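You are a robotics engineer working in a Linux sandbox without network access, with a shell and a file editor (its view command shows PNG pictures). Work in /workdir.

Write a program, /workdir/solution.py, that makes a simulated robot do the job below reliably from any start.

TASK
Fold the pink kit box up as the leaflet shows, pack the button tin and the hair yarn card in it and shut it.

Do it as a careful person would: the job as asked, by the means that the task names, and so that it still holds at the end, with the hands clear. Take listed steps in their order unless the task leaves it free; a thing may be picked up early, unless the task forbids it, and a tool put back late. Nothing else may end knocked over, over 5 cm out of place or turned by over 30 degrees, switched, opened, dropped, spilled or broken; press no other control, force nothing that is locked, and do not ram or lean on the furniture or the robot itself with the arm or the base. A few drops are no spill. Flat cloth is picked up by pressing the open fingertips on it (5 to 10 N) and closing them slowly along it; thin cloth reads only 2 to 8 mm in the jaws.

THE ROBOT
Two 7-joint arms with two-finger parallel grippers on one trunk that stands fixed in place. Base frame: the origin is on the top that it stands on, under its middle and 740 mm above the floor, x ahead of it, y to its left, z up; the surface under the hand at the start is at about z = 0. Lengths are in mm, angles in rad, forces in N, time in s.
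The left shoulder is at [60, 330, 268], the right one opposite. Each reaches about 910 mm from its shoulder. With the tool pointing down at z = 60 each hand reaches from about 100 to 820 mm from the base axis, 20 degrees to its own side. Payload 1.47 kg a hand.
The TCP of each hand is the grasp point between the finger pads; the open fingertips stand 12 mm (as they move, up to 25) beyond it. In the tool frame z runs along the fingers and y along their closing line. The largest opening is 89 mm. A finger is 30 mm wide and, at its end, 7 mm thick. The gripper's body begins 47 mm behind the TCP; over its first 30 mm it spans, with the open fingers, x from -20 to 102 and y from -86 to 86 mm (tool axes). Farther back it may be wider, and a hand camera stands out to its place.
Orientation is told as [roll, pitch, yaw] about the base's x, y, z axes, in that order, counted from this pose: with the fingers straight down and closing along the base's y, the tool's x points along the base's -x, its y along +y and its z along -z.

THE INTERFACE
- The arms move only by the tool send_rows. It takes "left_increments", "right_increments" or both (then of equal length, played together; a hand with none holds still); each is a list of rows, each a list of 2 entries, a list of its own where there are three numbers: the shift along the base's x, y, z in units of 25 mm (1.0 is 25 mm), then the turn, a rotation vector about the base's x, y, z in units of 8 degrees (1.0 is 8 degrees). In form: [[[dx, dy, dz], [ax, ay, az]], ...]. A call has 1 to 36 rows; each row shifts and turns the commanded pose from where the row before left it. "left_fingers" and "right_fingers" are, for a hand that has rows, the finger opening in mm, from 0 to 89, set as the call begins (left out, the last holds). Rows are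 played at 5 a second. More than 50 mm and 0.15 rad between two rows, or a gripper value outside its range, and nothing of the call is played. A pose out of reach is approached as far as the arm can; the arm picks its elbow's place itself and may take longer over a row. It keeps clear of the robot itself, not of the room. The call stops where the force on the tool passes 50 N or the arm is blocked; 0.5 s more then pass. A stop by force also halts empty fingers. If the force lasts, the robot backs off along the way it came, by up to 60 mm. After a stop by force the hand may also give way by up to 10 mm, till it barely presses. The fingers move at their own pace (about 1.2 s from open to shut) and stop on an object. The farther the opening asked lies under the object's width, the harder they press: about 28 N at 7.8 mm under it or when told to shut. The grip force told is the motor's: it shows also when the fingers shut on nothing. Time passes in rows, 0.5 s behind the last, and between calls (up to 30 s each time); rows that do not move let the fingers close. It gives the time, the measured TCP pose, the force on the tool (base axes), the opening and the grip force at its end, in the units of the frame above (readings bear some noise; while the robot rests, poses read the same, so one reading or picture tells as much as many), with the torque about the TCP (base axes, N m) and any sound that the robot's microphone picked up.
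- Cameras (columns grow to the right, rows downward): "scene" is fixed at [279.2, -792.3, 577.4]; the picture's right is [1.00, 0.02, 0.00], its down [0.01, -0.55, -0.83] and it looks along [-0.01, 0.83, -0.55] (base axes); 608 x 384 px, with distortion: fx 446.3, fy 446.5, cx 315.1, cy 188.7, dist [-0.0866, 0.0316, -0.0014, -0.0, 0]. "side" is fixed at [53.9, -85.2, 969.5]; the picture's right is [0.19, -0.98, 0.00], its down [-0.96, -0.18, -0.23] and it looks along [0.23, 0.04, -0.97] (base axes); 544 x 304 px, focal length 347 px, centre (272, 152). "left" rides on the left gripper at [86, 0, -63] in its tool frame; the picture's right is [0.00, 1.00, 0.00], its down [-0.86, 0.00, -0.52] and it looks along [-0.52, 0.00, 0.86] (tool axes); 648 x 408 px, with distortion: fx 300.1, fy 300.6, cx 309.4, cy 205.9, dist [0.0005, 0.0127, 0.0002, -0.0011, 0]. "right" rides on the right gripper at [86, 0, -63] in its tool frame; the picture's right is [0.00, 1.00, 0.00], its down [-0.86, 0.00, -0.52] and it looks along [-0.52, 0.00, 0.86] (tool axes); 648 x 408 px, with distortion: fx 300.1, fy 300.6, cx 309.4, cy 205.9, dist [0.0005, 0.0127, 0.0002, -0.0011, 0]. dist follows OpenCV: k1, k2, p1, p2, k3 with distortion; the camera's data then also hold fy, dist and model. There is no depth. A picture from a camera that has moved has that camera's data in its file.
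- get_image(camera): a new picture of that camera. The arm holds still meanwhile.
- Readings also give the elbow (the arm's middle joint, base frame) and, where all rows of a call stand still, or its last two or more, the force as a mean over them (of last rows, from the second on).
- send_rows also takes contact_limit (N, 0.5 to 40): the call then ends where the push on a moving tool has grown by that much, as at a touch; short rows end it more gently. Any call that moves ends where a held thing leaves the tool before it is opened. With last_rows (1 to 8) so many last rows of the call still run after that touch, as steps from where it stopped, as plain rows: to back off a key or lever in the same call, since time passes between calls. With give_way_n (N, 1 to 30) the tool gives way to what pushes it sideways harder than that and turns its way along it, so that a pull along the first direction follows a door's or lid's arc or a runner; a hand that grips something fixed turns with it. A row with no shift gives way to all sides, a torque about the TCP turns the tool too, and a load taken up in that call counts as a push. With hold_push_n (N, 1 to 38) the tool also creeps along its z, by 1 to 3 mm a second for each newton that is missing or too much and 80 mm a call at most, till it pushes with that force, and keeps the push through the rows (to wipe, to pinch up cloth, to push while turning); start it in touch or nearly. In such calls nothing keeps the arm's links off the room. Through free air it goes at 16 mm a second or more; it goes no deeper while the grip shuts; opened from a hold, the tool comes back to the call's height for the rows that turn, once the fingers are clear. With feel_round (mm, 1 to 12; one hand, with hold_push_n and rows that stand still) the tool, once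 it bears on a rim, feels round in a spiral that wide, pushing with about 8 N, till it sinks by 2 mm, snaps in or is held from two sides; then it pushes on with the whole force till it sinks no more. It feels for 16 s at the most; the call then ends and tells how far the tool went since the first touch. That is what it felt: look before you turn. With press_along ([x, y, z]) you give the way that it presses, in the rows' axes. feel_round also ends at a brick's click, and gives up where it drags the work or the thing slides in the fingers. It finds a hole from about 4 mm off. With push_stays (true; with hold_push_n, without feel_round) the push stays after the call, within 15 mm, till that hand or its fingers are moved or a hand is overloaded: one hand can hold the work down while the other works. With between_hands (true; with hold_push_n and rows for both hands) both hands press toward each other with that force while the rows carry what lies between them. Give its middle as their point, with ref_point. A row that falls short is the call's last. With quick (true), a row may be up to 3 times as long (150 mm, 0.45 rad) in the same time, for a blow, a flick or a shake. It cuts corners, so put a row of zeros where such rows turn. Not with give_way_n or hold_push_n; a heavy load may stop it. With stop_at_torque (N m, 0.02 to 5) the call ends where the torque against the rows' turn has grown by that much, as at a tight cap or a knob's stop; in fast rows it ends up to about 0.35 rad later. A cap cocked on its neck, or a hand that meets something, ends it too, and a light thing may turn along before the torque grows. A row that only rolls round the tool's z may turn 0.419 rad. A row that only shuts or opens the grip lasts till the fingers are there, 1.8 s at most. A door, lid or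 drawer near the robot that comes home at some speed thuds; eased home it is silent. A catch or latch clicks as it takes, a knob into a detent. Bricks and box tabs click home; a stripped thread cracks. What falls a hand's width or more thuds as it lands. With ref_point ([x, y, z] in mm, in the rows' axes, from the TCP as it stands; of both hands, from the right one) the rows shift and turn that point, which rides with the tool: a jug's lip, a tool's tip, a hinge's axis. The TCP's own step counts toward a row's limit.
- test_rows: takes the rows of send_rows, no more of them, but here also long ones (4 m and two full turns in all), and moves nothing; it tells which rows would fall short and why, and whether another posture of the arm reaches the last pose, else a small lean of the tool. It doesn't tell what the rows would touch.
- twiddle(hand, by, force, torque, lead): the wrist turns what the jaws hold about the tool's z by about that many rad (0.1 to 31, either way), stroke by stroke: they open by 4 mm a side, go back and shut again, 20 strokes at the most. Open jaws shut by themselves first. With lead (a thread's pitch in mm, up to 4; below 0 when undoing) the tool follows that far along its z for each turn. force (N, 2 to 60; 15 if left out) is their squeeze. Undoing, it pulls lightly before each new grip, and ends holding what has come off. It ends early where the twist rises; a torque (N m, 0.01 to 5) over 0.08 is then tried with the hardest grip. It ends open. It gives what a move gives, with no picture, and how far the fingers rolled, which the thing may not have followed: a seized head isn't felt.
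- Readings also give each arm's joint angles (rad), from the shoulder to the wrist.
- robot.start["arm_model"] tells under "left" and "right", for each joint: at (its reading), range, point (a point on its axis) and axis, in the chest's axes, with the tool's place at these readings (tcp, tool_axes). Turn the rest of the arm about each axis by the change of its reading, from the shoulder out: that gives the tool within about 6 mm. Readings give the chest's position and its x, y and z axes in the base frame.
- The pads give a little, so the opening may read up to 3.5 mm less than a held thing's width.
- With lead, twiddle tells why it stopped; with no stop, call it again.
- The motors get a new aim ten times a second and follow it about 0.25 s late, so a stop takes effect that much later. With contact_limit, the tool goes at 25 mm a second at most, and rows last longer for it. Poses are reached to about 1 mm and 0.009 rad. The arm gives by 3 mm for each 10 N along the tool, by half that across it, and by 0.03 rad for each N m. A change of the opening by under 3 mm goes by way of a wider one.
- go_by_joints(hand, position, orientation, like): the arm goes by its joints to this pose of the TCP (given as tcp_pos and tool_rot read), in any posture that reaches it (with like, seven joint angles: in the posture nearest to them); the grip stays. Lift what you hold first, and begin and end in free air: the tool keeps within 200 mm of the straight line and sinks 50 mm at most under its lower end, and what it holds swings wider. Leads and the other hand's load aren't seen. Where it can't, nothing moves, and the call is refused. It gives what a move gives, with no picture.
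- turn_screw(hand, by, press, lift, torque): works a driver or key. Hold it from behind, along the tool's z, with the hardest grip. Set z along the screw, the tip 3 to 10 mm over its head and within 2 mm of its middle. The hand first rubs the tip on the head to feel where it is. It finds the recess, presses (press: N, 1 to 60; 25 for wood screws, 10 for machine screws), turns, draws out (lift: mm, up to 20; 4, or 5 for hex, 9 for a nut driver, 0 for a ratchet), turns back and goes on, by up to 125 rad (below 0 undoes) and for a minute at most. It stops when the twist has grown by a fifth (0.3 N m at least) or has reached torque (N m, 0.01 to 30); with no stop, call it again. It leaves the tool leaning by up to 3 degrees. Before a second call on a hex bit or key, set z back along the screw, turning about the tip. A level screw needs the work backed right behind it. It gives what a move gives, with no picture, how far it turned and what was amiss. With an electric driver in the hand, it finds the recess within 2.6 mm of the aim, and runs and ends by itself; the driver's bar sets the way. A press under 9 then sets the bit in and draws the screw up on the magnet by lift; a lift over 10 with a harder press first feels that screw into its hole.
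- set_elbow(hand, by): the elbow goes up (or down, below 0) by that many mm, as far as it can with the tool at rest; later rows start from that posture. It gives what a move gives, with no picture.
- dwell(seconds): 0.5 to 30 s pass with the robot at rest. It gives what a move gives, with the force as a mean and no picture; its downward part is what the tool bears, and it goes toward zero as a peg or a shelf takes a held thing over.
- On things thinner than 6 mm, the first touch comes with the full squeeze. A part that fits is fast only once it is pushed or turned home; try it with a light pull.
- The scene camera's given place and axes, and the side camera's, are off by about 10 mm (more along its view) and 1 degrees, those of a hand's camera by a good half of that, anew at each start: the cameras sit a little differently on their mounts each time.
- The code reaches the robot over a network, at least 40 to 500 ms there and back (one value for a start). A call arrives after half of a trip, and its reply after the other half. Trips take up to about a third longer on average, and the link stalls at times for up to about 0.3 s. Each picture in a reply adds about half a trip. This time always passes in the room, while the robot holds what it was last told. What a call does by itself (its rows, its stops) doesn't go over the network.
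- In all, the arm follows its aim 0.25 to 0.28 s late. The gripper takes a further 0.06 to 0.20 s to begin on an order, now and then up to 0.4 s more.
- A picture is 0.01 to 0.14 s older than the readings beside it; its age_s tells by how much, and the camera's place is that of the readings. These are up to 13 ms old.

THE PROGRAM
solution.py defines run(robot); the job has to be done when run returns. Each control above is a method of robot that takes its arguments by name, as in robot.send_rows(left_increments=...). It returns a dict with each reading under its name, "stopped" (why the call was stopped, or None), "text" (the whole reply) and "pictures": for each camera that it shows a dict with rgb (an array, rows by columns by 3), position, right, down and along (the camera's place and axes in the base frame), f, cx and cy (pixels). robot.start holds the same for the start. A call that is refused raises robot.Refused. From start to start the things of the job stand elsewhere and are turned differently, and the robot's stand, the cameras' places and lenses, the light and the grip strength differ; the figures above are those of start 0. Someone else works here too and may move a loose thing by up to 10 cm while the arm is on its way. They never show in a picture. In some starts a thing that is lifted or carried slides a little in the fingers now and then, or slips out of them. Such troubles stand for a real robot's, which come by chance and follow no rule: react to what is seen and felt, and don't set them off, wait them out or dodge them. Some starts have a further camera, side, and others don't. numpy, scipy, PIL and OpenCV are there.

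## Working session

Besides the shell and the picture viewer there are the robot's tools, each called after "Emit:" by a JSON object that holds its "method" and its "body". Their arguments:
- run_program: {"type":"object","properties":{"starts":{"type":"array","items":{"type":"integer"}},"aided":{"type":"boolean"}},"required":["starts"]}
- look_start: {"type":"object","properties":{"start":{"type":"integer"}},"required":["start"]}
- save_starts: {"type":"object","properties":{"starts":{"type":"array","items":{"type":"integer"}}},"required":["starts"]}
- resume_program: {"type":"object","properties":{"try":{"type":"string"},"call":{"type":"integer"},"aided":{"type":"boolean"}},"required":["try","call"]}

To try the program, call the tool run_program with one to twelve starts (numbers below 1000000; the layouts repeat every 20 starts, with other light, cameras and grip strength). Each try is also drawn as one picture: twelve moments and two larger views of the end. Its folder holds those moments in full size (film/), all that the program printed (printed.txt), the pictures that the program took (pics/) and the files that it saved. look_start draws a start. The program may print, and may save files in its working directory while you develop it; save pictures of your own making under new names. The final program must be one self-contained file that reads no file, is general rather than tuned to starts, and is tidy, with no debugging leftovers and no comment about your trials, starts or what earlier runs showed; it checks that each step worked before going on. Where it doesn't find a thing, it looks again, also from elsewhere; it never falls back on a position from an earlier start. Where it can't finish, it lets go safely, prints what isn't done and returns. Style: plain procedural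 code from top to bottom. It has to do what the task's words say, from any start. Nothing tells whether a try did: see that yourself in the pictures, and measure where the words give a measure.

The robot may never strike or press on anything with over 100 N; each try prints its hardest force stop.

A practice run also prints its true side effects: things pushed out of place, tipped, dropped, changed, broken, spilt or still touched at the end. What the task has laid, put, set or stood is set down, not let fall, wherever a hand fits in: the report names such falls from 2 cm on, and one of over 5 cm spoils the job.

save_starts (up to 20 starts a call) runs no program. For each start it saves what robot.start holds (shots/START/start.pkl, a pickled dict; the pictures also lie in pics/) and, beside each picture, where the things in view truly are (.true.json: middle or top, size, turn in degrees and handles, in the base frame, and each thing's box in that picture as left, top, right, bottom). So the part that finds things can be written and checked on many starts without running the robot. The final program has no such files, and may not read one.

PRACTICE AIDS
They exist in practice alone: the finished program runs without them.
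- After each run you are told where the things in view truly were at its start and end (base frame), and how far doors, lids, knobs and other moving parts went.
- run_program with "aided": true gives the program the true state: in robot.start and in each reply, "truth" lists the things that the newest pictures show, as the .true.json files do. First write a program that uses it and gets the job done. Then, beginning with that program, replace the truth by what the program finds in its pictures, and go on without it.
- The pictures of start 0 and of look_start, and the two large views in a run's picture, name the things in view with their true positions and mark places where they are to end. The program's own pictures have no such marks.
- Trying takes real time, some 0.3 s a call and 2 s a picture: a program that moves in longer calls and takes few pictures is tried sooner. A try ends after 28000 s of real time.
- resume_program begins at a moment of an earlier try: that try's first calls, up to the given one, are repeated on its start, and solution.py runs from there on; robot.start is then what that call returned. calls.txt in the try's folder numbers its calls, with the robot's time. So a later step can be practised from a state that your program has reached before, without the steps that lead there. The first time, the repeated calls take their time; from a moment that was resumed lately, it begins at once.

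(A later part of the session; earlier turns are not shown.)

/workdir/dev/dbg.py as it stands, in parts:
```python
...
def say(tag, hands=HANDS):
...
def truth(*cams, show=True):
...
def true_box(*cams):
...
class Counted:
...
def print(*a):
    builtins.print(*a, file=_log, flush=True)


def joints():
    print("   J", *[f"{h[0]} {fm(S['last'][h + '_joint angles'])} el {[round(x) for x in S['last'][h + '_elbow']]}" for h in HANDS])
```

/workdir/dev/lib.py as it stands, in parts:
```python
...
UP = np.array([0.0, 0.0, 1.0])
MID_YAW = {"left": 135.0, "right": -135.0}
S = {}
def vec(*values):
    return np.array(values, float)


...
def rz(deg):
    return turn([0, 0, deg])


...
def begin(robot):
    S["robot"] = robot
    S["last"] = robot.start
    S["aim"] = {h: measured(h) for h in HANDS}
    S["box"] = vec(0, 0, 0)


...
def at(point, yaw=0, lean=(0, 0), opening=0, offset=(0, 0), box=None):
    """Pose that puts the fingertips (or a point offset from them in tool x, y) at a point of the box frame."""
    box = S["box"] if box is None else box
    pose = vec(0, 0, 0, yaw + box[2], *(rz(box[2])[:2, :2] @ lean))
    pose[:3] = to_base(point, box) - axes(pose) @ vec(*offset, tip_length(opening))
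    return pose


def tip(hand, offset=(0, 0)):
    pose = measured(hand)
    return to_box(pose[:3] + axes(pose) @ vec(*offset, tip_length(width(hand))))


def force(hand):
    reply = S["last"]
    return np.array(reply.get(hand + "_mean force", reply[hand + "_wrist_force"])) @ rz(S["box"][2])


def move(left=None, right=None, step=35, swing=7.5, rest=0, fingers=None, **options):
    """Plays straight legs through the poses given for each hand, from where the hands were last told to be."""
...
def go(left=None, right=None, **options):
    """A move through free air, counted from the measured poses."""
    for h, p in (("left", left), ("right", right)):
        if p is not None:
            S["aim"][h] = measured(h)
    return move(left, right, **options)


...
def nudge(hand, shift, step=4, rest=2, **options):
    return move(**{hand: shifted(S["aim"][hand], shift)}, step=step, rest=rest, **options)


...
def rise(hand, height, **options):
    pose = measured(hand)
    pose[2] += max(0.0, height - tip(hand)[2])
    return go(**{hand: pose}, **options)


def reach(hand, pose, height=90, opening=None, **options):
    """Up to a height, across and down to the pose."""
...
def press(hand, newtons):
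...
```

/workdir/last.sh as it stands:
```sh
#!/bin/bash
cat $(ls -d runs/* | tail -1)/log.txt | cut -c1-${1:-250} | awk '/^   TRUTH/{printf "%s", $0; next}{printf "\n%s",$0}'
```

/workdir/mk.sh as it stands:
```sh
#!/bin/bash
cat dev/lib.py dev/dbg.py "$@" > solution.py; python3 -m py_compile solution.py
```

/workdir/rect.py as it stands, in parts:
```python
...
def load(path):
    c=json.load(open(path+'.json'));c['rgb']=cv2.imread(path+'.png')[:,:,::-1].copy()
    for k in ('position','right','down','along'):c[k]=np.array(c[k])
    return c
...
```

```bash
cd /workdir && python3 -c "
import pickle
s=pickle.load(open('shots/7/start.pkl','rb'))
import pprint
pprint.pprint(s['arm_model'],width=200)
print([k for k in s])
"; cat rect.py montage.py
```

```text
{'left': {'at': [0.62902, -0.2049, 0.0452, 2.03802, 0.00942, 1.3083, -2.47086],
          'axis': [[0.0, 0.0, -1.0], [0.5884, 0.8086, 0.0], [0.1646, -0.1197, -0.9791], [0.6235, 0.7817, 0.0092], [-0.7565, 0.6003, 0.2595], [0.6216, 0.7833, 0.0], [0.0, 0.0, 1.0]],
          'point': [[60.0, 330.0, 0.0], [60.0, 330.0, 0.0], [11.8, 365.1, 286.9], [51.9, 333.0, 297.6], [326.3, 114.3, 283.5], [326.3, 114.3, 283.5], [385.8, 67.0, 186.5]],
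          'range': [[-3.05433, 3.05433], [-2.02458, 2.05949], [-3.05433, 3.05433], [-0.05236, 3.15905], [-3.05433, 3.05433], [-1.65806, 3.10669], [-3.05433, 3.05433]],
          'slides': [False, False, False, False, False, False, False],
          'tcp': [385.8, 67.0, 36.7],
          'tool_axes': [[-1.0, 0.0001, 0.0], [0.0001, 1.0, 0.0], [0.0, 0.0, -1.0]]},
 'right': {'at': [1.60588, -0.98943, -1.19346, 1.9977, -0.89134, 1.62351, -2.54661],
           'axis': [[0.0, 0.0, 1.0], [-0.9994, -0.035, 0.0], [0.0292, -0.8352, 0.5492], [-0.3861, 0.4974, 0.7769], [0.8272, 0.5595, 0.0529], [-0.5603, 0.8283, 0.0], [0.0001, 0.0001, -1.0]],
           'point': [[60.0, -330.0, 0.0], [60.0, -330.0, 0.0], [68.6, -574.7, 161.0], [117.0, -562.4, 177.1], [431.9, -422.1, 243.9], [431.9, -422.1, 243.9], [494.9, -379.6, 146.9]],
           'range': [[-3.05433, 3.05433], [-2.02458, 2.05949], [-3.05433, 3.05433], [-0.05236, 3.15905], [-3.05433, 3.05433], [-1.65806, 3.10669], [-3.05433, 3.05433]],
           'slides': [False, False, False, False, False, False, False],
           'tcp': [494.9, -379.5, -2.9],
           'tool_axes': [[-1.0, 0.0003, -0.0001], [0.0003, 1.0, 0.0001], [0.0001, 0.0001, -1.0]]}}
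['stopped', 'text', 'time', 'left_tcp_pos', 'left_tool_rot', 'left_wrist_force', 'left_moment', 'left_grip_width', 'left_finger_force', 'left_joint angles', 'left_elbow', 'right_tcp_pos', 'right_tool_rot', 'right_wrist_force', 'right_moment', 'right_grip_width', 'right_finger_force', 'right_joint angles', 'right_elbow', 'chest position', 'chest axes', 'pictures', 'arm_model']
import json,cv2,numpy as np
def load(path):
    c=json.load(open(path+'.json'));c['rgb']=cv2.imread(path+'.png')[:,:,::-1].copy()
    for k in ('position','right','down','along'):c[k]=np.array(c[k])
    return c
def project(c,P):
    d=P-c['position'];z=d@c['along'];x=d@c['right']/z;y=d@c['down']/z
    k1,k2,p1,p2,k3=c.get('dist',[0]*5);r=x*x+y*y;g=1+k1*r+k2*r*r+k3*r**3
    return np.stack([c['f']*(x*g+2*p1*x*y+p2*(r+2*x*x))+c['cx'],c.get('fy',c['f'])*(y*g+p1*(r+2*y*y)+2*p2*x*y)+c['cy']],-1)
def rect(c,centre,yaw,xr,yr,s,z=3):
    a=np.radians(yaw);X,Y=np.meshgrid(np.arange(xr[0],xr[1],1/s),np.arange(yr[0],yr[1],1/s),indexing='ij')
    P=np.stack([centre[0]+X*np.cos(a)-Y*np.sin(a),centre[1]+X*np.sin(a)+Y*np.cos(a),X*0+z],-1)
    u=project(c,P).astype(np.float32)
    return cv2.remap(c['rgb'],u[...,0],u[...,1],cv2.INTER_CUBIC)
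import sys,cv2,numpy as np
def mont(files,out,cols=2,scale=1.0,labels=None):
    ims=[cv2.imread(f) if isinstance(f,str) else f for f in files]
    ims=[cv2.resize(i,None,fx=scale,fy=scale,interpolation=cv2.INTER_CUBIC) for i in ims]
    H=max(i.shape[0] for i in ims);W=max(i.shape[1] for i in ims)
    rows=(len(ims)+cols-1)//cols
    M=np.zeros((rows*H,cols*W,3),np.uint8)
    for k,i in enumerate(ims):
        r,c=divmod(k,cols);M[r*H:r*H+i.shape[0],c*W:c*W+i.shape[1]]=i
        l=labels[k] if labels else (files[k][-28:] if isinstance(files[k],str) else str(k))
        cv2.putText(M,l,(c*W+3,r*H+14),0,0.45,(0,255,255),1)
    cv2.imwrite(out,M)
if __name__=='__main__':
    mont(sys.argv[4:],sys.argv[1],int(sys.argv[2]),float(sys.argv[3]))
```

```bash
cd /workdir && python3 montage.py v/a.png 2 1 runs/012_start7/film/{08_45s,09_51s,10_57s,11_61s}.png; cat runs/012_start7/printed.txt | tail -30; tail -12 runs/012_start7/calls.txt | cut -c1-400
```

```text
28 44.5 s send_rows
29 46.0 s send_rows
30 47.6 s send_rows
31 49.3 s send_rows
32 50.8 s send_rows
33 52.5 s send_rows
34 53.8 s send_rows
35 55.2 s send_rows
36 56.8 s send_rows
37 58.1 s send_rows
38 59.7 s send_rows
39 60.2 s get_image
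```

View /workdir/v/a.png

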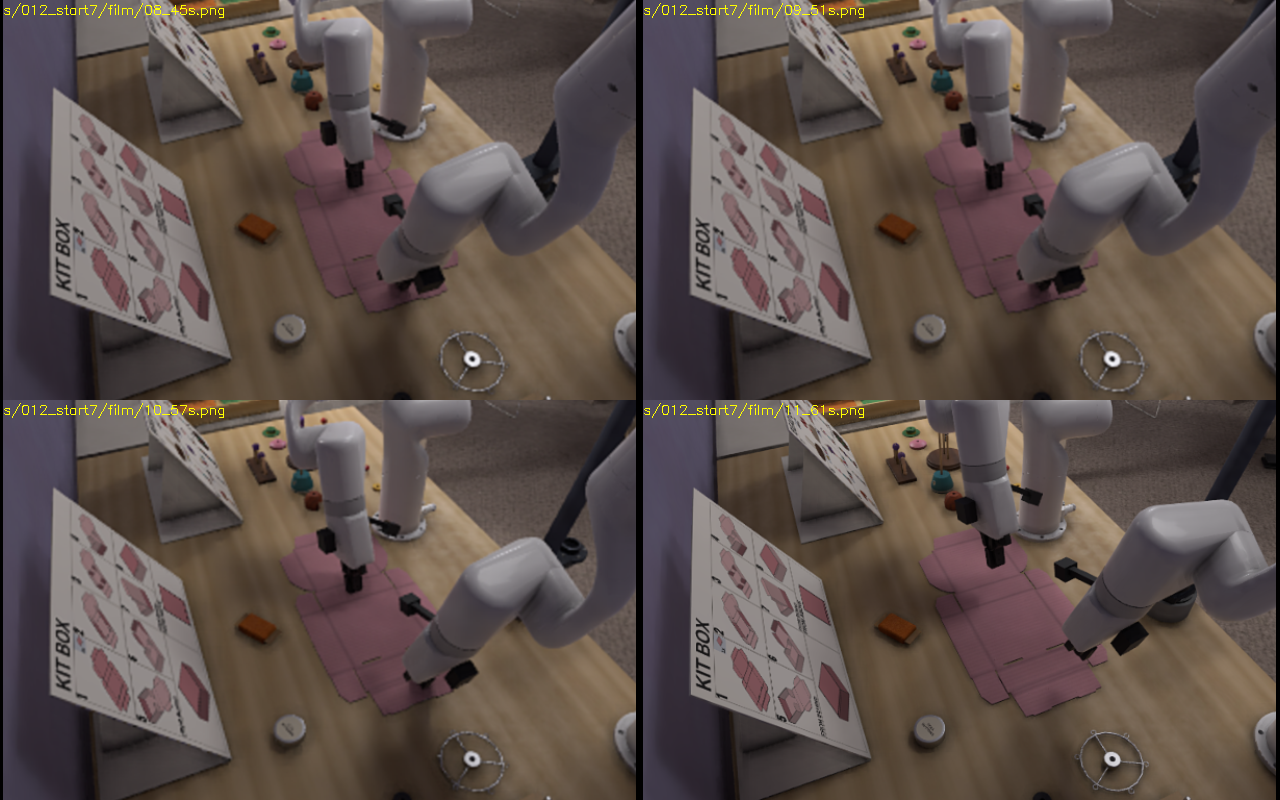

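```bash
cd /workdir && cat dev/e6.py; grep -n "def lift_edge" -A40 runs/011_start8/solution.py | head -70; python3 - <<'E'
import json,glob
for s in range(20):
    T={}
    for f in glob.glob(f'shots/{s}/pics/*.true.json'):
        j=json.load(open(f))
        for t in (j if isinstance(j,list) else j.get('things',[])): T[t['name']]=t
    g=lambda n:(T[n]['centre'][:2],T[n].get('yaw')) if n in T else None
    print(s,g('pink kit box'),'tin',g('button tin'),'card',g('hair yarn card'),'Lf',g('kit box leaflet'))
E
```

```text
def run(robot):
    begin(Counted(robot))
    true_box()
    truth('side')
    L=ry(-15)@rx(-35)
    R=np.eye(3)
    P=lambda x,z,y=-20: at([x,y,z],R,0,0,x=15)
    move(left=at([-20,0,60],L), right=P(132,60),lf=0,rf=0); say('a')
    move(left=at([-20,0,15],L), right=P(132,8)); say('c')
    move(left=at([-20,0,-2],L),step=2); say('hold')
    move(right=P(132,-1),step=2); say('low')
    for x in (124,114):
        move(right=[P(x,-1)]*3,step=2); say(f'x{x}')
    prev=0
    for a in (10,20,30,40,50):
        path=[]
        for b in np.arange(prev+2.5,a+1,2.5):
            r=47-9.5*min(1,(70-b)/50)
            path.append(P(76.6+47*np.cos(np.radians(b))-47+r,-1+47*np.sin(np.radians(b))*min(1,1.25-b/100)))
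        prev=a
        move(right=path+path[-1:]*2,step=3); say(f'arc{a}'); truth()
    for x in (95,85,75,65,55):
        move(right=[P(x,25)]*5,step=2); say(f'x{x}',['right']); truth()
    for x in (60,65,70,75,80,85,90,100,110,120):
        move(right=[P(x,25)]*5,step=2); say(f'x{x}',['right']); truth()
    for k in range(2):
        S['last']=robot.dwell(seconds=10); truth()
134:def lift_edge(hand, hinge, out, corner, to, push=14.0):
135-    hinge, out, up = np.array(hinge, float), np.array(out, float), np.array([0, 0, 1.0])
136-    press(hand, 5)
137-    for _ in range(14):
138-        f, z = force(hand), point(hand, **corner)[2]
139-        if f @ out > push - 1.5:
140-            break
141-        nudge(hand, -out * min(2.5, max(0.7, (push - f @ out) * 0.45)) - up * np.clip((3.5 - f[2]) * 0.2 + max(z - 0.1, 0), -0.5, 1.5))
142-        say("edge", [hand])
143-    for _ in range(40):
144-        d = point(hand, **corner) - hinge
145-        a = np.arctan2(d[2], d @ out)
146-        if np.degrees(a) > to:
147-            return True
148-        radial = out * np.cos(a) + up * np.sin(a)
149-        tangent = up * np.cos(a) - out * np.sin(a)
150-        fr = force(hand) @ radial
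151-        if fr < 3:
152-            return False
153-        b = a + 0.07
154-        nudge(hand, 6 * (up * np.cos(b) - out * np.sin(b)) - radial * np.clip((push - fr) * 0.3, -2, 2), rest=2)
155-        say(f"arc {np.degrees(a):.0f}", [hand]); truth()
156-
157-
158-KNOWN = ("time", "chest", "joint angles", "elbow", "_tcp_pos", "_tool_rot", "_wrist_force", "_moment", "_grip_width", "_finger_force", "allow a turn", "mean force", "truth")
159-
160-
161-def fm(v):
162-    return " ".join(f"{x:.1f}" for x in v)
163-
164-
165-def say(tag, hands=HANDS):
166-    r = S["last"]
167-    o, B = S.get("box", (np.zeros(3), np.eye(3)))
168-    out = f"[{S.get('calls', 0)}] {tag}"
169-    for h in hands:
170-        p, R = measured(h)
171-        w = r[h + "_grip_width"]
172-        tip = B.T @ (p + R[:, 2] * tip_length(w) - o)
173-        f = B.T @ np.array(r.get(h + "_mean force", r[h + "_wrist_force"]))
174-        e = B.T @ (p - S["aim"][h][0])
0 ([216.0, 17.0], 163.0) tin ([448.0, 39.0], -126.0) card ([381.0, -122.0], -110.0) Lf ([607.0, -152.0], -99.0)
1 ([259.0, -133.0], -178.0) tin ([468.0, -77.0], -124.0) card ([438.0, -265.0], -79.0) Lf ([643.0, -252.0], -98.0)
2 ([285.0, -44.0], -166.0) tin ([530.0, 62.0], 52.0) card ([492.0, -146.0], -65.0) Lf None
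3 ([173.0, -74.0], 148.0) tin ([429.0, 6.0], -98.0) card ([323.0, -167.0], -125.0) Lf ([572.0, -188.0], -99.0)
4 ([281.0, -170.0], 146.0) tin ([481.0, -16.0], -95.0) card ([463.0, -220.0], -112.0) Lf None
5 ([208.0, -78.0], -166.0) tin ([364.0, 157.0], 30.0) card ([446.0, -17.0], -112.0) Lf ([607.0, -152.0], -99.0)
6 ([256.0, 39.0], 137.0) tin ([434.0, 7.0], -99.0) card ([344.0, -187.0], -75.0) Lf ([607.0, -152.0], -99.0)
7 ([283.0, -113.0], 166.0) tin ([521.0, 6.0], 100.0) card ([473.0, -210.0], -64.0) Lf ([678.0, -223.0], -99.0)
8 ([289.0, 3.0], -177.0) tin ([488.0, 99.0], 29.0) card ([484.0, -70.0], -103.0) Lf ([678.0, -152.0], -99.0)
9 ([330.0, 5.0], 153.0) tin ([525.0, 47.0], 41.0) card ([482.0, -102.0], -108.0) Lf ([678.0, -152.0], -99.0)
10 ([185.0, -101.0], -170.0) tin ([390.0, 6.0], -73.0) card ([396.0, -154.0], -131.0) Lf ([572.0, -188.0], -99.0)
11 ([302.0, -4.0], 143.0) tin ([469.0, -29.0], -99.0) card ([441.0, -148.0], -84.0) Lf ([643.0, -188.0], -99.0)
12 ([302.0, -106.0], 164.0) tin ([517.0, 5.0], 136.0) card ([491.0, -230.0], -124.0) Lf None
13 ([246.0, -44.0], 148.0) tin ([458.0, 49.0], 34.0) card ([408.0, -122.0], -101.0) Lf ([607.0, -152.0], -99.0)
14 ([292.0, -157.0], 146.0) tin ([453.0, 79.0], 11.0) card ([538.0, -70.0], -67.0) Lf ([678.0, -223.0], -99.0)
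15 ([302.0, -9.0], 149.0) tin ([506.0, 140.0], -28.0) card ([508.0, -44.0], -85.0) Lf ([678.0, -152.0], -99.0)
16 ([233.0, -67.0], 155.0) tin ([364.0, 148.0], 110.0) card ([438.0, -121.0], -79.0) Lf ([607.0, -152.0], -99.0)
17 ([224.0, -74.0], 173.0) tin ([396.0, 79.0], 34.0) card ([405.0, -143.0], -67.0) Lf ([572.0, -188.0], -99.0)
18 ([198.0, -48.0], -170.0) tin ([446.0, 59.0], -86.0) card ([427.0, -160.0], -66.0) Lf ([607.0, -152.0], -99.0)
19 ([245.0, -42.0], -165.0) tin ([398.0, 97.0], 24.0) card ([428.0, -116.0], -99.0) Lf ([607.0, -152.0], -99.0)
```

```bash
cd /workdir && cat > dev/fold.py <<'E'


def heading(direction, hand):
    """Yaw in the box frame that points the tool's x, and with it the camera, along a direction."""
    yaw = np.degrees(np.arctan2(-direction[1], -direction[0])) + S["box"][2]
    return (yaw - MID_YAW[hand] + 180) % 360 - 180 + MID_YAW[hand] - S["box"][2]


def hold(hand, point, facing, lean, newtons=25, height=90):
    """Presses the card onto the table with shut fingers, and keeps pressing."""
    reach(hand, at((*point, 12), heading(facing, hand), lean), height, 0)
    move(**{hand: S["aim"][hand]}, rest=8, hold_push_n=newtons, push_stays=True, press_along=[0, 0, -1])
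    say("hold", [hand])
    return force(hand)[2] > 0.6 * newtons


def lift_edge(hand, hinge, out, angle, push=14.0):
    """Lifts a flat flap by the friction of a fingertip pushed against its edge."""
    corner = (-15, 0)
    press(hand, 5)
    for _ in range(14):
        f = force(hand)
        if f @ out > push - 1.5:
            break
        sink = np.clip((3.5 - f[2]) * 0.2 + max(tip(hand, corner)[2] - 0.1, 0), -0.5, 1.5)
        nudge(hand, -out * np.clip((push - f @ out) * 0.45, 0.7, 2.5) - UP * sink)
        say("edge")
    for _ in range(40):
        arm = tip(hand, corner) - hinge
        now = np.arctan2(arm[2], arm @ out)
        if np.degrees(now) > angle:
            return True
        radial = out * np.cos(now) + UP * np.sin(now)
        ahead = UP * np.cos(now + 0.07) - out * np.sin(now + 0.07)
        if force(hand) @ radial < 3:
            return False
        nudge(hand, 6 * ahead - radial * np.clip((push - force(hand) @ radial) * 0.3, -2, 2))
        say(f"arc {np.degrees(now):.0f}"); truth()
    return False


def fold_flap(hand, hinge, out, length, angle):
    hinge, out = vec(*hinge, 1.5), vec(*out, 0)
    yaw = heading(out, hand)
    pose = lambda r, z, lean=0: at(hinge + out * r + UP * (z - 1.5), yaw, out[:2] * lean, offset=(-15, 0))
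    reach(hand, pose(length + 5, 3), opening=0)
    if not lift_edge(hand, hinge, out, 52):
        return False
    r = length - 11
    over = [pose(r * np.cos(a) + 1.5 * np.sin(a), 1.5 + r * np.sin(a) - 1.5 * np.cos(a), 15 * (a - np.pi / 2))
            for a in np.radians(np.linspace(110, angle, 4))]
    for p in [pose(0, r)] + over:
        go(**{hand: p}, step=8, rest=2); say("over"); truth()
    return True
E
cat > dev/m1.py <<'E'


def run(robot):
    begin(Counted(robot))
    true_box('side')
    hold("left", (-40, 0), (-1, 0), (-8, 25))
    print(fold_flap("right", (76.6, 0), (1, 0), 47.4, 148))
    nudge("right", (25, 0, 45), step=20); truth()
    rise("right", 100); rise("left", 100)
    true_box('side'); joints()
    reach("left", at((-144, 0, 100), 0))
    hold("right", (40, 0), (1, 0), (8, -25))
    print(fold_flap("left", (-76.6, 0), (-1, 0), 47.4, 148))
    nudge("left", (-25, 0, 45), step=20); truth()
    rise("left", 100); rise("right", 100)
    true_box('side'); joints()
E
./mk.sh dev/fold.py dev/m1.py
```

```text
(no output)
```

Emit:
{"method": "run_program", "body": {"starts": [7], "aided": true}}

```text
start 7: the program ran to its end; ended at 124 s after 69 calls; force stops 1, the hardest at 56 N; side effects: none; picture: runs/013_start7/film.png
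truly, at the start (base frame, mm): pink kit box middle [283.0, -113.0, 2.0], turned 166.0 degrees; button tin middle [521.0, 6.0, 10.0], turned 100.0 degrees; pink kit box inside top [283.0, -114.0, 3.0], turned 166.0 degrees; hair yarn card middle [473.0, -210.0, 10.0], turned -64.0 degrees; kit box leaflet middle [678.0, -223.0, 133.0], turned -99.0 degrees; pink kit box inner wall middle [322.0, 36.0, 2.0], turned to 0.0 degrees (shut 90.0, open 0.0); pink kit box wall top middle [315.0, 11.0, 2.0], turned to -0.0 degrees (shut 90.0, open 0.0); pink kit box left lid wing middle [321.0, -327.0, 2.0], turned to 0.0 degrees (shut 90.0, open 0.0); pink kit box left front ear middle [406.0, -38.0, 2.0], turned to -0.0 degrees (shut 90.0, open 0.0); thumb nut middle [440.0, 184.0, 8.0], turned -99.0 degrees; pink kit box front wall middle [308.0, -15.0, 2.0], turned to -0.0 degrees (shut 90.0, open 0.0); thread guide ring middle [315.0, 189.0, 6.0], turned -99.0 degrees; pink kit box left back ear middle [355.0, -234.0, 2.0], turned to 0.0 degrees (shut 90.0, open 0.0); thick mast rod middle [445.0, 275.0, 54.0], turned -99.0 degrees; spool pin middle [390.0, 283.0, 40.0], turned -99.0 degrees; white mast rod middle [499.0, 266.0, 53.0], turned -99.0 degrees
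truly, at the end (base frame, mm): pink kit box middle [288.0, -114.0, 2.0], turned 167.0 degrees; button tin middle [521.0, 6.0, 10.0], turned 100.0 degrees; pink kit box inside top [288.0, -116.0, 3.0], turned 167.0 degrees; hair yarn card middle [473.0, -210.0, 10.0], turned -64.0 degrees; pink kit box right side middle [206.0, -95.0, 24.0], turned to 70.4 degrees (shut 90.0, open 0.0); pink kit box left side middle [376.0, -135.0, 21.0], turned to 54.9 degrees (shut 90.0, open 0.0); pink kit box left back ear middle [353.0, -232.0, 21.0], turned to 0.0 degrees (shut 90.0, open 0.0); pink kit box right back ear middle [183.0, -192.0, 23.0], turned to -0.7 degrees (shut 90.0, open 0.0); pink kit box right front ear middle [229.0, 5.0, 24.0], turned to -0.7 degrees (shut 90.0, open 0.0); pink kit box back wall middle [265.0, -212.0, 2.0], turned to 0.0 degrees (shut 90.0, open 0.0); pink kit box left front ear middle [399.0, -36.0, 21.0], turned to -0.0 degrees (shut 90.0, open 0.0); pink kit box front wall middle [311.0, -17.0, 2.0], turned to -0.0 degrees (shut 90.0, open 0.0); pink kit box wall top middle [317.0, 9.0, 2.0], turned to -0.0 degrees (shut 90.0, open 0.0); pink kit box inner wall middle [323.0, 35.0, 2.0], turned to -0.0 degrees (shut 90.0, open 0.0); pink kit box lid middle [243.0, -305.0, 2.0], turned to -0.0 degrees (shut 90.0, open 0.0); pink kit box left lid wing middle [330.0, -328.0, 2.0], turned to 0.0 degrees (shut 90.0, open 0.0)
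truly, parts that move: pink kit box inner wall turns from 90 (shut) to 0 (open) degrees: 0 at the start, 0 to 0 on the way, -0 at the end; pink kit box wall top turns from 90 (shut) to 0 (open) degrees: -0 at the start, -0 to -0 on the way, -0 at the end; pink kit box left lid wing turns from 90 (shut) to 0 (open) degrees: 0 at the start, 0 to 0 on the way, 0 at the end; pink kit box left front ear turns from 90 (shut) to 0 (open) degrees: -0 at the start, -0 to -0 on the way, -0 at the end; pink kit box front wall turns from 90 (shut) to 0 (open) degrees: -0 at the start, -0 to 0.1 on the way, -0 at the end; pink kit box left back ear turns from 90 (shut) to 0 (open) degrees: 0 at the start, 0 to 0 on the way, 0 at the end; pink kit box right side turns from 90 (shut) to 0 (open) degrees: -0 at the start, -0 to 134.5 on the way, 70.4 at the end; pink kit box right front ear turns from 90 (shut) to 0 (open) degrees: -0 at the start, -0.7 to -0 on the way, -0.7 at the end
```

```bash
cd /workdir && ./last.sh
```

```text
   TRUTH [283.0, -113.0, 2.0] 166.0 0 
   BOX 283.0 -112.6 -14.6
[4] hold | l -39.4 -0.1 4.7 e 0.7 0.0 -7.3 F -4.8 5.3 19.9  ['left_still pressing with: 25']
[12] edge | l -38.7 -0.8 5.0 e 1.4 -0.7 -7.0 F -4.5 5.4 25.8 | r 141.9 0.4 0.1 e 0.3 0.4 1.6 F 1.2 -0.3 2.7  ['left_still pressing with: 25']
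[13] edge | l -38.7 -0.9 5.0 e 1.4 -0.8 -7.0 F -4.4 5.7 25.5 | r 140.4 0.6 0.0 e 1.3 0.7 1.7 F 2.3 -0.8 4.3  ['left_still pressing with: 25']
[14] edge | l -38.6 -1.0 5.0 e 1.4 -0.9 -7.0 F -3.8 5.6 25.5 | r 140.1 0.7 0.1 e 3.4 0.8 1.6 F 6.1 -1.8 3.2  ['left_still pressing with: 25']
[15] edge | l -38.7 -1.1 5.0 e 1.3 -0.9 -7.0 F -4.3 5.2 25.1 | r 139.9 0.5 0.4 e 5.5 0.5 2.0 F 11.1 -1.2 1.0  ['left_still pressing with: 25']
[16] edge | l -38.7 -1.1 5.0 e 1.3 -0.9 -7.0 F -4.7 5.0 25.0 | r 139.9 0.4 0.4 e 6.7 0.4 2.6 F 12.2 -1.9 2.8  ['left_still pressing with: 25']
[17] edge | l -38.8 -1.2 5.0 e 1.2 -1.1 -7.0 F -4.7 5.3 25.5 | r 139.8 0.5 0.5 e 7.4 0.5 2.9 F 13.7 -2.3 2.4  ['left_still pressing with: 25']
[18] arc -1 | l -39.8 -1.3 5.0 e 0.3 -1.2 -7.0 F -5.6 5.5 25.3 | r 138.9 0.5 5.1 e 6.9 0.5 1.5 F 14.8 -0.9 -1.0  ['left_still pressing with: 25']   TRUTH [283.0, -115.0, 2.0] 166.0 0 ls=5.8
[19] arc 4 | l -40.0 -1.5 5.0 e 0.1 -1.4 -7.0 F -5.4 4.7 25.8 | r 137.7 0.4 10.7 e 6.3 0.4 1.2 F 13.2 -0.6 -1.3  ['left_still pressing with: 25']   TRUTH ls=12.6
[20] arc 11 | l -40.1 -1.5 5.0 e -0.0 -1.4 -7.0 F -6.1 4.9 25.6 | r 136.2 0.5 16.1 e 6.7 0.5 0.8 F 13.2 -1.1 -0.6  ['left_still pressing with: 25']   TRUTH ls=19.7
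[21] arc 18 | l -40.2 -1.6 5.0 e -0.1 -1.4 -7.0 F -5.7 4.7 25.4 | r 133.6 0.4 22.6 e 6.8 0.4 1.9 F 12.3 -1.7 1.5  ['left_still pressing with: 25']   TRUTH ls=28.4
[22] arc 26 | l -40.3 -1.7 5.0 e -0.2 -1.5 -7.0 F -6.1 4.7 25.5 | r 130.1 0.5 27.9 e 7.0 0.5 2.4 F 13.5 -2.1 4.2  ['left_still pressing with: 25']   TRUTH ls=36.1
[23] arc 34 | l -40.3 -1.7 4.7 e -0.2 -1.5 -7.3 F -5.5 4.6 25.7 | r 126.5 0.7 32.7 e 7.4 0.7 2.5 F 11.9 -2.5 5.0  ['left_still pressing with: 25']   TRUTH [283.0, -115.0, 1.0] 166.0 0 ls=43.3
[24] arc 42 | l -40.3 -1.7 4.7 e -0.2 -1.5 -7.3 F -6.2 4.6 25.6 | r 121.5 0.5 37.4 e 7.1 0.5 3.4 F 10.4 -2.9 6.1  ['left_still pressing with: 25']   TRUTH ls=51.6
[25] arc 50 | l -40.3 -1.7 4.7 e -0.2 -1.5 -7.3 F -6.2 4.6 25.8 | r 116.9 0.9 40.3 e 7.9 0.9 3.4 F 10.8 -5.5 10.3  ['left_still pressing with: 25']   TRUTH ls=58.3
[26] over | l -40.4 -1.7 4.7 e -0.3 -1.6 -7.3 F -5.8 4.4 25.2 | r 91.2 1.0 47.2 e 0.1 1.1 10.8 F 4.0 -15.0 40.0  ['left_still pressing with: 25']   TRUTH ls=91.8
[27] CUT | r 88.6 0.9 46.1 e -2.3 -0.2 -1.2 F -0.3 0.2 -0.3 stopped in row 2 (right hand): the force on the tool passed its limit  ['stops so far: 1, the hardest at 56 N']
[27] over | l -39.7 -1.7 6.3 e 0.4 -1.6 -5.7 F -1.7 1.3 3.5 | r 88.6 0.9 46.1 e 0.0 0.0 0.0 F -0.3 0.2 -0.3 stopped in row 2 (right hand): the force on the tool passed its limit     TRUTH [283.0, -114.0, 2.0] 166.0 0 ls=60.7
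[28] over | l -39.8 -1.9 6.3 e 0.3 -1.7 -5.7 F 0.1 0.8 3.3 | r 74.6 0.3 31.9 e 1.7 0.2 1.2 F 0.1 0.0 -0.3     TRUTH [282.0, -114.0, 2.0] 166.0 0 ls=55.0
[29] over | l -39.8 -1.9 6.3 e 0.3 -1.7 -5.7 F -0.7 0.9 3.5 | r 65.1 0.0 25.0 e -1.5 0.1 -0.0 F -0.1 0.1 -0.2     TRUTH ls=55.0
[30] over | l -39.8 -2.0 6.3 e 0.3 -1.8 -5.7 F -0.4 0.7 3.2 | r 61.7 -0.2 18.6 e 0.8 -0.1 0.5 F -0.1 0.0 -0.0     TRUTH [282.0, -115.0, 2.0] 166.0 0 ls=55.0
True   TRUTH ls=55.0   TRUTH ls=55.0
   BOX 282.2 -114.5 -14.0
   J l 0.3 -0.0 0.9 2.6 0.8 0.2 -3.0 el [72, 285, 559] r 1.5 -0.1 -1.1 2.4 0.1 1.0 0.6 el [104, -323, 563]
[37] hold | r 39.3 1.0 4.9 e -0.9 0.7 -7.1 F -6.0 -6.1 22.1  ['right_still pressing with: 25']
[45] edge | l -141.6 1.1 0.1 e -0.1 1.0 2.2 F -3.0 3.7 7.6 | r 40.5 1.5 4.9 e 0.3 1.2 -7.2 F -5.4 -3.8 25.4  ['right_still pressing with: 25']
[46] edge | l -137.8 0.1 0.0 e 1.2 0.1 1.6 F -2.1 0.1 3.4 | r 40.6 1.6 4.9 e 0.3 1.2 -7.2 F -5.5 -3.5 24.8  ['right_still pressing with: 25']
[47] edge | l -136.6 0.2 -0.1 e -0.0 0.2 1.5 F -4.4 0.4 4.1 | r 40.6 2.0 4.9 e 0.3 1.6 -7.2 F -5.2 -3.3 24.8  ['right_still pressing with: 25']
[48] edge | l -136.3 0.2 -0.1 e -2.2 0.2 1.4 F -7.5 0.5 4.9 | r 40.8 2.0 4.9 e 0.5 1.7 -7.2 F -4.9 -3.0 24.3  ['right_still pressing with: 25']
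[49] edge | l -135.4 0.4 0.0 e -3.7 0.3 1.2 F -9.1 1.1 5.8 | r 41.9 2.3 4.9 e 1.5 1.9 -7.2 F -3.5 -3.5 24.3  ['right_still pressing with: 25']
[50] edge | l -134.8 0.4 0.2 e -5.3 0.4 1.0 F -11.7 0.9 6.2 | r 42.6 2.2 4.8 e 2.2 1.9 -7.3 F -1.8 -3.5 23.4  ['right_still pressing with: 25']
[51] edge | l -133.8 0.6 0.1 e -5.2 0.5 0.4 F -11.1 -0.1 3.9 | r 43.6 2.6 4.7 e 3.2 2.2 -7.4 F -1.9 -2.5 25.8  ['right_still pressing with: 25']
[52] edge | l -133.0 0.6 0.1 e -5.7 0.5 0.3 F -11.7 -0.0 4.2 | r 44.1 2.7 4.7 e 3.7 2.4 -7.4 F -1.3 -2.6 25.7  ['right_still pressing with: 25']
[53] edge | l -132.5 0.9 0.1 e -6.3 0.8 0.1 F -13.1 0.5 4.9 | r 44.7 3.0 4.9 e 4.2 2.6 -7.2 F -0.1 -2.1 24.8  ['right_still pressing with: 25']
[54] arc -2 | l -130.3 2.3 3.8 e -4.6 2.2 -2.2 F -9.5 0.7 -0.8 | r 46.5 3.0 4.5 e 5.9 2.6 -7.6 F 1.8 -2.8 24.9  ['right_still pressing with: 25']   TRUTH [291.0, -114.0, 2.0] 166.0 0 ls=54.9 rs=4.5
[55] arc 3 | l -129.3 2.4 8.3 e -5.6 2.3 -3.5 F -10.8 0.0 -1.3 | r 46.8 3.1 4.5 e 6.2 2.7 -7.6 F 2.4 -1.9 24.3  ['right_still pressing with: 25']   TRUTH ls=54.9 rs=10.0
[56] arc 10 | l -127.5 2.2 14.5 e -6.3 2.1 -3.0 F -11.6 0.1 -1.3 | r 47.2 3.2 4.8 e 6.6 2.8 -7.3 F 2.8 -1.3 24.9  ['right_still pressing with: 25']   TRUTH ls=54.9 rs=17.7
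[57] arc 20 | l -124.6 2.2 20.4 e -6.8 2.1 -2.2 F -14.0 0.8 1.4 | r 47.9 3.4 4.6 e 7.2 2.9 -7.5 F 4.1 -1.1 24.3  ['right_still pressing with: 25']   TRUTH [292.0, -114.0, 2.0] 166.0 0 ls=54.9 rs=25.3
[58] arc 30 | l -120.4 1.8 27.0 e -6.2 1.7 -0.5 F -14.9 1.6 4.4 | r 48.3 3.4 4.6 e 7.6 2.9 -7.5 F 4.3 -0.7 23.9  ['right_still pressing with: 25']   TRUTH [292.0, -114.0, 1.0] 166.0 0 ls=54.9 rs=35.0
[59] arc 41 | l -116.0 1.7 32.3 e -6.2 1.5 0.6 F -15.1 3.2 8.1 | r 48.6 3.2 4.6 e 7.9 2.7 -7.5 F 5.1 -1.2 23.4  ['right_still pressing with: 25']   TRUTH [293.0, -114.0, 1.0] 166.0 0 ls=54.9 rs=43.2
[60] arc 51 | l -106.8 0.8 35.5 e -1.8 0.8 0.0 F -7.0 -0.1 4.0 | r 48.7 3.2 4.6 e 8.0 2.7 -7.5 F 5.1 -1.9 24.1  ['right_still pressing with: 25']   TRUTH [293.0, -115.0, 1.0] 166.0 0 ls=54.9 rs=58.5
[61] over | l -90.1 0.9 34.9 e 1.5 0.9 -1.5 F -3.2 0.1 1.4 | r 48.7 3.2 4.6 e 8.0 2.7 -7.5 F 4.4 -2.3 24.6  ['right_still pressing with: 25']   TRUTH [293.0, -115.0, 2.0] 166.0 0 ls=54.9 rs=80.9
[62] over | l -80.9 0.3 34.4 e -0.2 0.2 -0.4 F -3.5 1.5 -0.2 | r 48.7 3.2 4.6 e 8.0 2.7 -7.5 F 4.8 -2.4 24.8  ['right_still pressing with: 25']   TRUTH ls=54.9 rs=92.6
[63] over | l -72.0 -0.4 31.6 e 0.9 -0.2 0.9 F -3.1 1.7 2.0 | r 48.7 3.2 4.6 e 8.0 2.7 -7.5 F 4.6 -2.9 24.6  ['right_still pressing with: 25']   TRUTH [293.0, -115.0, 1.0] 166.0 0 ls=54.9 rs=108.0
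[64] over | l -65.6 -1.4 27.3 e 0.8 -1.3 2.2 F -2.8 -0.0 3.1 | r 48.7 3.3 4.6 e 8.0 2.8 -7.5 F 4.6 -2.3 24.6  ['right_still pressing with: 25']   TRUTH [293.0, -114.0, 1.0] 166.0 0 ls=54.9 rs=120.4
[65] over | l -60.4 -0.8 20.1 e 0.4 -0.7 2.0 F -2.0 -0.7 5.1 | r 48.6 3.2 4.6 e 7.9 2.8 -7.5 F 4.6 -2.3 24.3  ['right_still pressing with: 25']   TRUTH ls=54.9 rbe=-0.7 rfe=-0.7 rs=134.5
True   TRUTH [293.0, -114.0, 2.0] 166.0 0 ls=54.9 rbe=-0.7 rfe=-0.7 rs=70.5   TRUTH [288.0, -114.0, 2.0] 167.0 0 ls=54.9 rbe=-0.7 rfe=-0.7 rs=70.4
   BOX 287.9 -114.5 -13.3
   J l 0.4 -0.0 0.9 2.4 -0.4 0.7 -1.7 el [70, 282, 564] r 1.2 -0.6 -0.9 2.9 -0.0 0.5 0.7 el [56, -471, 531]
```

```bash
cd /workdir && python3 - <<'E'
s=open('dev/fold.py').read()
i=s.index('def fold_flap')
s=s[:i]+'''def follow():
    """The box goes along with the holding finger where that gives way."""
    hand, spot = S["holder"]
    S["box"][:2] += (rz(S["box"][2]) @ (tip(hand) - spot))[:2]


def fold_flap(hand, hinge, out, length, angle):
    hinge, out = vec(*hinge, 1.5), vec(*out, 0)
    yaw = heading(out, hand)
    pose = lambda r, z, lean=0: at(hinge + out * r + UP * (z - 1.5), yaw, out[:2] * lean, offset=(-15, 0))
    reach(hand, pose(length + 5, 3), opening=0)
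    if not lift_edge(hand, hinge, out, 48):
        return False
    go(**{hand: [pose(length + 5, 0.85 * length), pose(length + 5, 7)]}, step=12)
    follow(); truth()
    path = [pose(length * np.cos(a) + 1, 1.5 + length * np.sin(a) - lap) for a, lap in zip(np.radians([22, 35, 48, 62]), [12, 11, 10, 9])]
    r = length - 11
    go(**{hand: path + [pose(0, r)]}, step=6, rest=1); say("up"); truth()
    for a in np.radians([115, 135, angle, angle]):
        follow()
        go(**{hand: pose(r * np.cos(a) + 1.5 * np.sin(a), 1.5 + r * np.sin(a) - 1.5 * np.cos(a), 10)}, step=6, rest=2); say("over"); truth()
    go(**{hand: [pose(-0.5 * r, r + 4, 10), pose(12, length + 18)]}, step=12); truth()
    return True


def fold_ear(hand, sx, sy, angle):
    yaw = heading((-1, 0), hand)
    pose = lambda u, v, z=24: at((sx * (76.6 - u), sy * (73.3 + v), z), yaw)
    reach(hand, pose(-42, 30), 70, 0)
    say("ear0")
    a = np.radians(angle)
    end = pose(38 * np.sin(a) + 15 + 2, 38 * np.cos(a) - 7)
    for p in [pose(10, 34), pose(35, 22), pose(46, -10), pose(44, -36), end, end]:
        go(**{hand: p}, step=8, rest=2); say("ear"); truth()
    go(**{hand: [pose(48, -48), pose(48, -48, 70)]}, step=15); truth()
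'''
s=s.replace('''    say("hold", [hand])
''','''    say("hold", [hand])
    S["holder"] = hand, tip(hand)
''').replace('rest=8, hold_push_n','rest=10, hold_push_n')
s=s.replace('''        say("edge")
''','').replace('''        say(f"arc {np.degrees(now):.0f}"); truth()
''','').replace('''    for _ in range(40):
        arm''','''    say("edge")
    for _ in range(40):
        follow()
        arm''')
open('dev/fold.py','w').write(s)
s=open('dev/dbg.py').read()
s=s.replace('"truth")','"truth", "still pressing")')
open('dev/dbg.py','w').write(s)
E
cat > dev/m1.py <<'E'


def run(robot):
    begin(Counted(robot))
    true_box('side')
    hold("left", (-40, 0), (-1, 0), (-8, 25))
    print(fold_flap("right", (76.6, 0), (1, 0), 47.4, 146))
    rise("right", 100); rise("left", 100)
    true_box('side'); joints()
    reach("left", at((-144, 0, 100), 0))
    hold("right", (40, 0), (1, 0), (8, -25))
    print(fold_flap("left", (-76.6, 0), (-1, 0), 47.4, 146))
    rise("left", 100); rise("right", 100)
    true_box('side'); joints()
    say("SIDES DONE")
    hold("right", (45, -225), (1, 0), (15, -5), 30)
    fold_ear("left", 1, 1, 150)
    fold_ear("left", -1, 1, 150)
    fold_ear("left", -1, -1, 150)
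    fold_ear("left", 1, -1, 150)
    rise("left", 100); rise("right", 100)
    true_box('side'); joints()
E
./mk.sh dev/fold.py dev/m1.py
```

```text
(no output)
```

Emit:
{"method": "run_program", "body": {"starts": [7], "aided": true}}

```text
start 7: the program ran to its end; ended at 213 s after 108 calls; force stops 3, the hardest at 60 N; side effects: none; picture: runs/014_start7/film.png
truly, at the start (base frame, mm): pink kit box middle [283.0, -113.0, 2.0], turned 166.0 degrees; button tin middle [521.0, 6.0, 10.0], turned 100.0 degrees; pink kit box inside top [283.0, -114.0, 3.0], turned 166.0 degrees; hair yarn card middle [473.0, -210.0, 10.0], turned -64.0 degrees; kit box leaflet middle [678.0, -223.0, 133.0], turned -99.0 degrees; pink kit box inner wall middle [322.0, 36.0, 2.0], turned to 0.0 degrees (shut 90.0, open 0.0); pink kit box wall top middle [315.0, 11.0, 2.0], turned to -0.0 degrees (shut 90.0, open 0.0); pink kit box left lid wing middle [321.0, -327.0, 2.0], turned to 0.0 degrees (shut 90.0, open 0.0); pink kit box left front ear middle [406.0, -38.0, 2.0], turned to -0.0 degrees (shut 90.0, open 0.0); thumb nut middle [440.0, 184.0, 8.0], turned -99.0 degrees; pink kit box front wall middle [308.0, -15.0, 2.0], turned to -0.0 degrees (shut 90.0, open 0.0); thread guide ring middle [315.0, 189.0, 6.0], turned -99.0 degrees; pink kit box left back ear middle [355.0, -234.0, 2.0], turned to 0.0 degrees (shut 90.0, open 0.0); thick mast rod middle [445.0, 275.0, 54.0], turned -99.0 degrees; spool pin middle [390.0, 283.0, 40.0], turned -99.0 degrees; white mast rod middle [499.0, 266.0, 53.0], turned -99.0 degrees
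truly, at the end (base frame, mm): pink kit box middle [334.0, -217.0, 2.0], turned 161.0 degrees; button tin middle [521.0, 6.0, 10.0], turned 100.0 degrees; pink kit box inside top [333.0, -218.0, 3.0], turned 161.0 degrees; hair yarn card middle [473.0, -210.0, 10.0], turned -64.0 degrees; pink kit box right front ear middle [290.0, -93.0, 24.0], turned to -3.7 degrees (shut 90.0, open 0.0); pink kit box right side middle [258.0, -190.0, 25.0], turned to 80.1 degrees (shut 90.0, open 0.0); pink kit box back wall middle [300.0, -311.0, 2.0], turned to -0.9 degrees (shut 90.0, open 0.0); pink kit box lid middle [268.0, -401.0, 2.0], turned to 0.7 degrees (shut 90.0, open 0.0); pink kit box left back ear middle [383.0, -340.0, 23.0], turned to -7.3 degrees (shut 90.0, open 0.0); pink kit box right back ear middle [222.0, -283.0, 25.0], turned to -6.1 degrees (shut 90.0, open 0.0); pink kit box left front ear middle [411.0, -168.0, 33.0], turned to 92.3 degrees (shut 90.0, open 0.0); pink kit box front wall middle [367.0, -122.0, 2.0], turned to 0.4 degrees (shut 90.0, open 0.0); pink kit box wall top middle [376.0, -97.0, 2.0], turned to 0.4 degrees (shut 90.0, open 0.0); pink kit box left lid wing middle [352.0, -434.0, 2.0], turned to 0.4 degrees (shut 90.0, open 0.0); pink kit box inner wall middle [385.0, -72.0, 2.0], turned to 0.6 degrees (shut 90.0, open 0.0); pink kit box right lid wing middle [183.0, -374.0, 2.0], turned to 0.2 degrees (shut 90.0, open 0.0)
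truly, parts that move: pink kit box inner wall turns from 90 (shut) to 0 (open) degrees: 0 at the start, 0 to 0.6 on the way, 0.6 at the end; pink kit box wall top turns from 90 (shut) to 0 (open) degrees: -0 at the start, -0 to 1.3 on the way, 0.4 at the end; pink kit box left lid wing turns from 90 (shut) to 0 (open) degrees: 0 at the start, 0 to 0.4 on the way, 0.4 at the end; pink kit box left front ear turns from 90 (shut) to 0 (open) degrees: -0 at the start, -22 to 163.3 on the way, 92.3 at the end; pink kit box front wall turns from 90 (shut) to 0 (open) degrees: -0 at the start, -1.2 to 1.7 on the way, 0.4 at the end; pink kit box left back ear turns from 90 (shut) to 0 (open) degrees: 0 at the start, -22 to 0 on the way, -7.3 at the end; pink kit box right side turns from 90 (shut) to 0 (open) degrees: -0 at the start, -0 to 143.6 on the way, 80.1 at the end; pink kit box right front ear turns from 90 (shut) to 0 (open) degrees: -0 at the start, -20 to -0 on the way, -3.7 at the end
```

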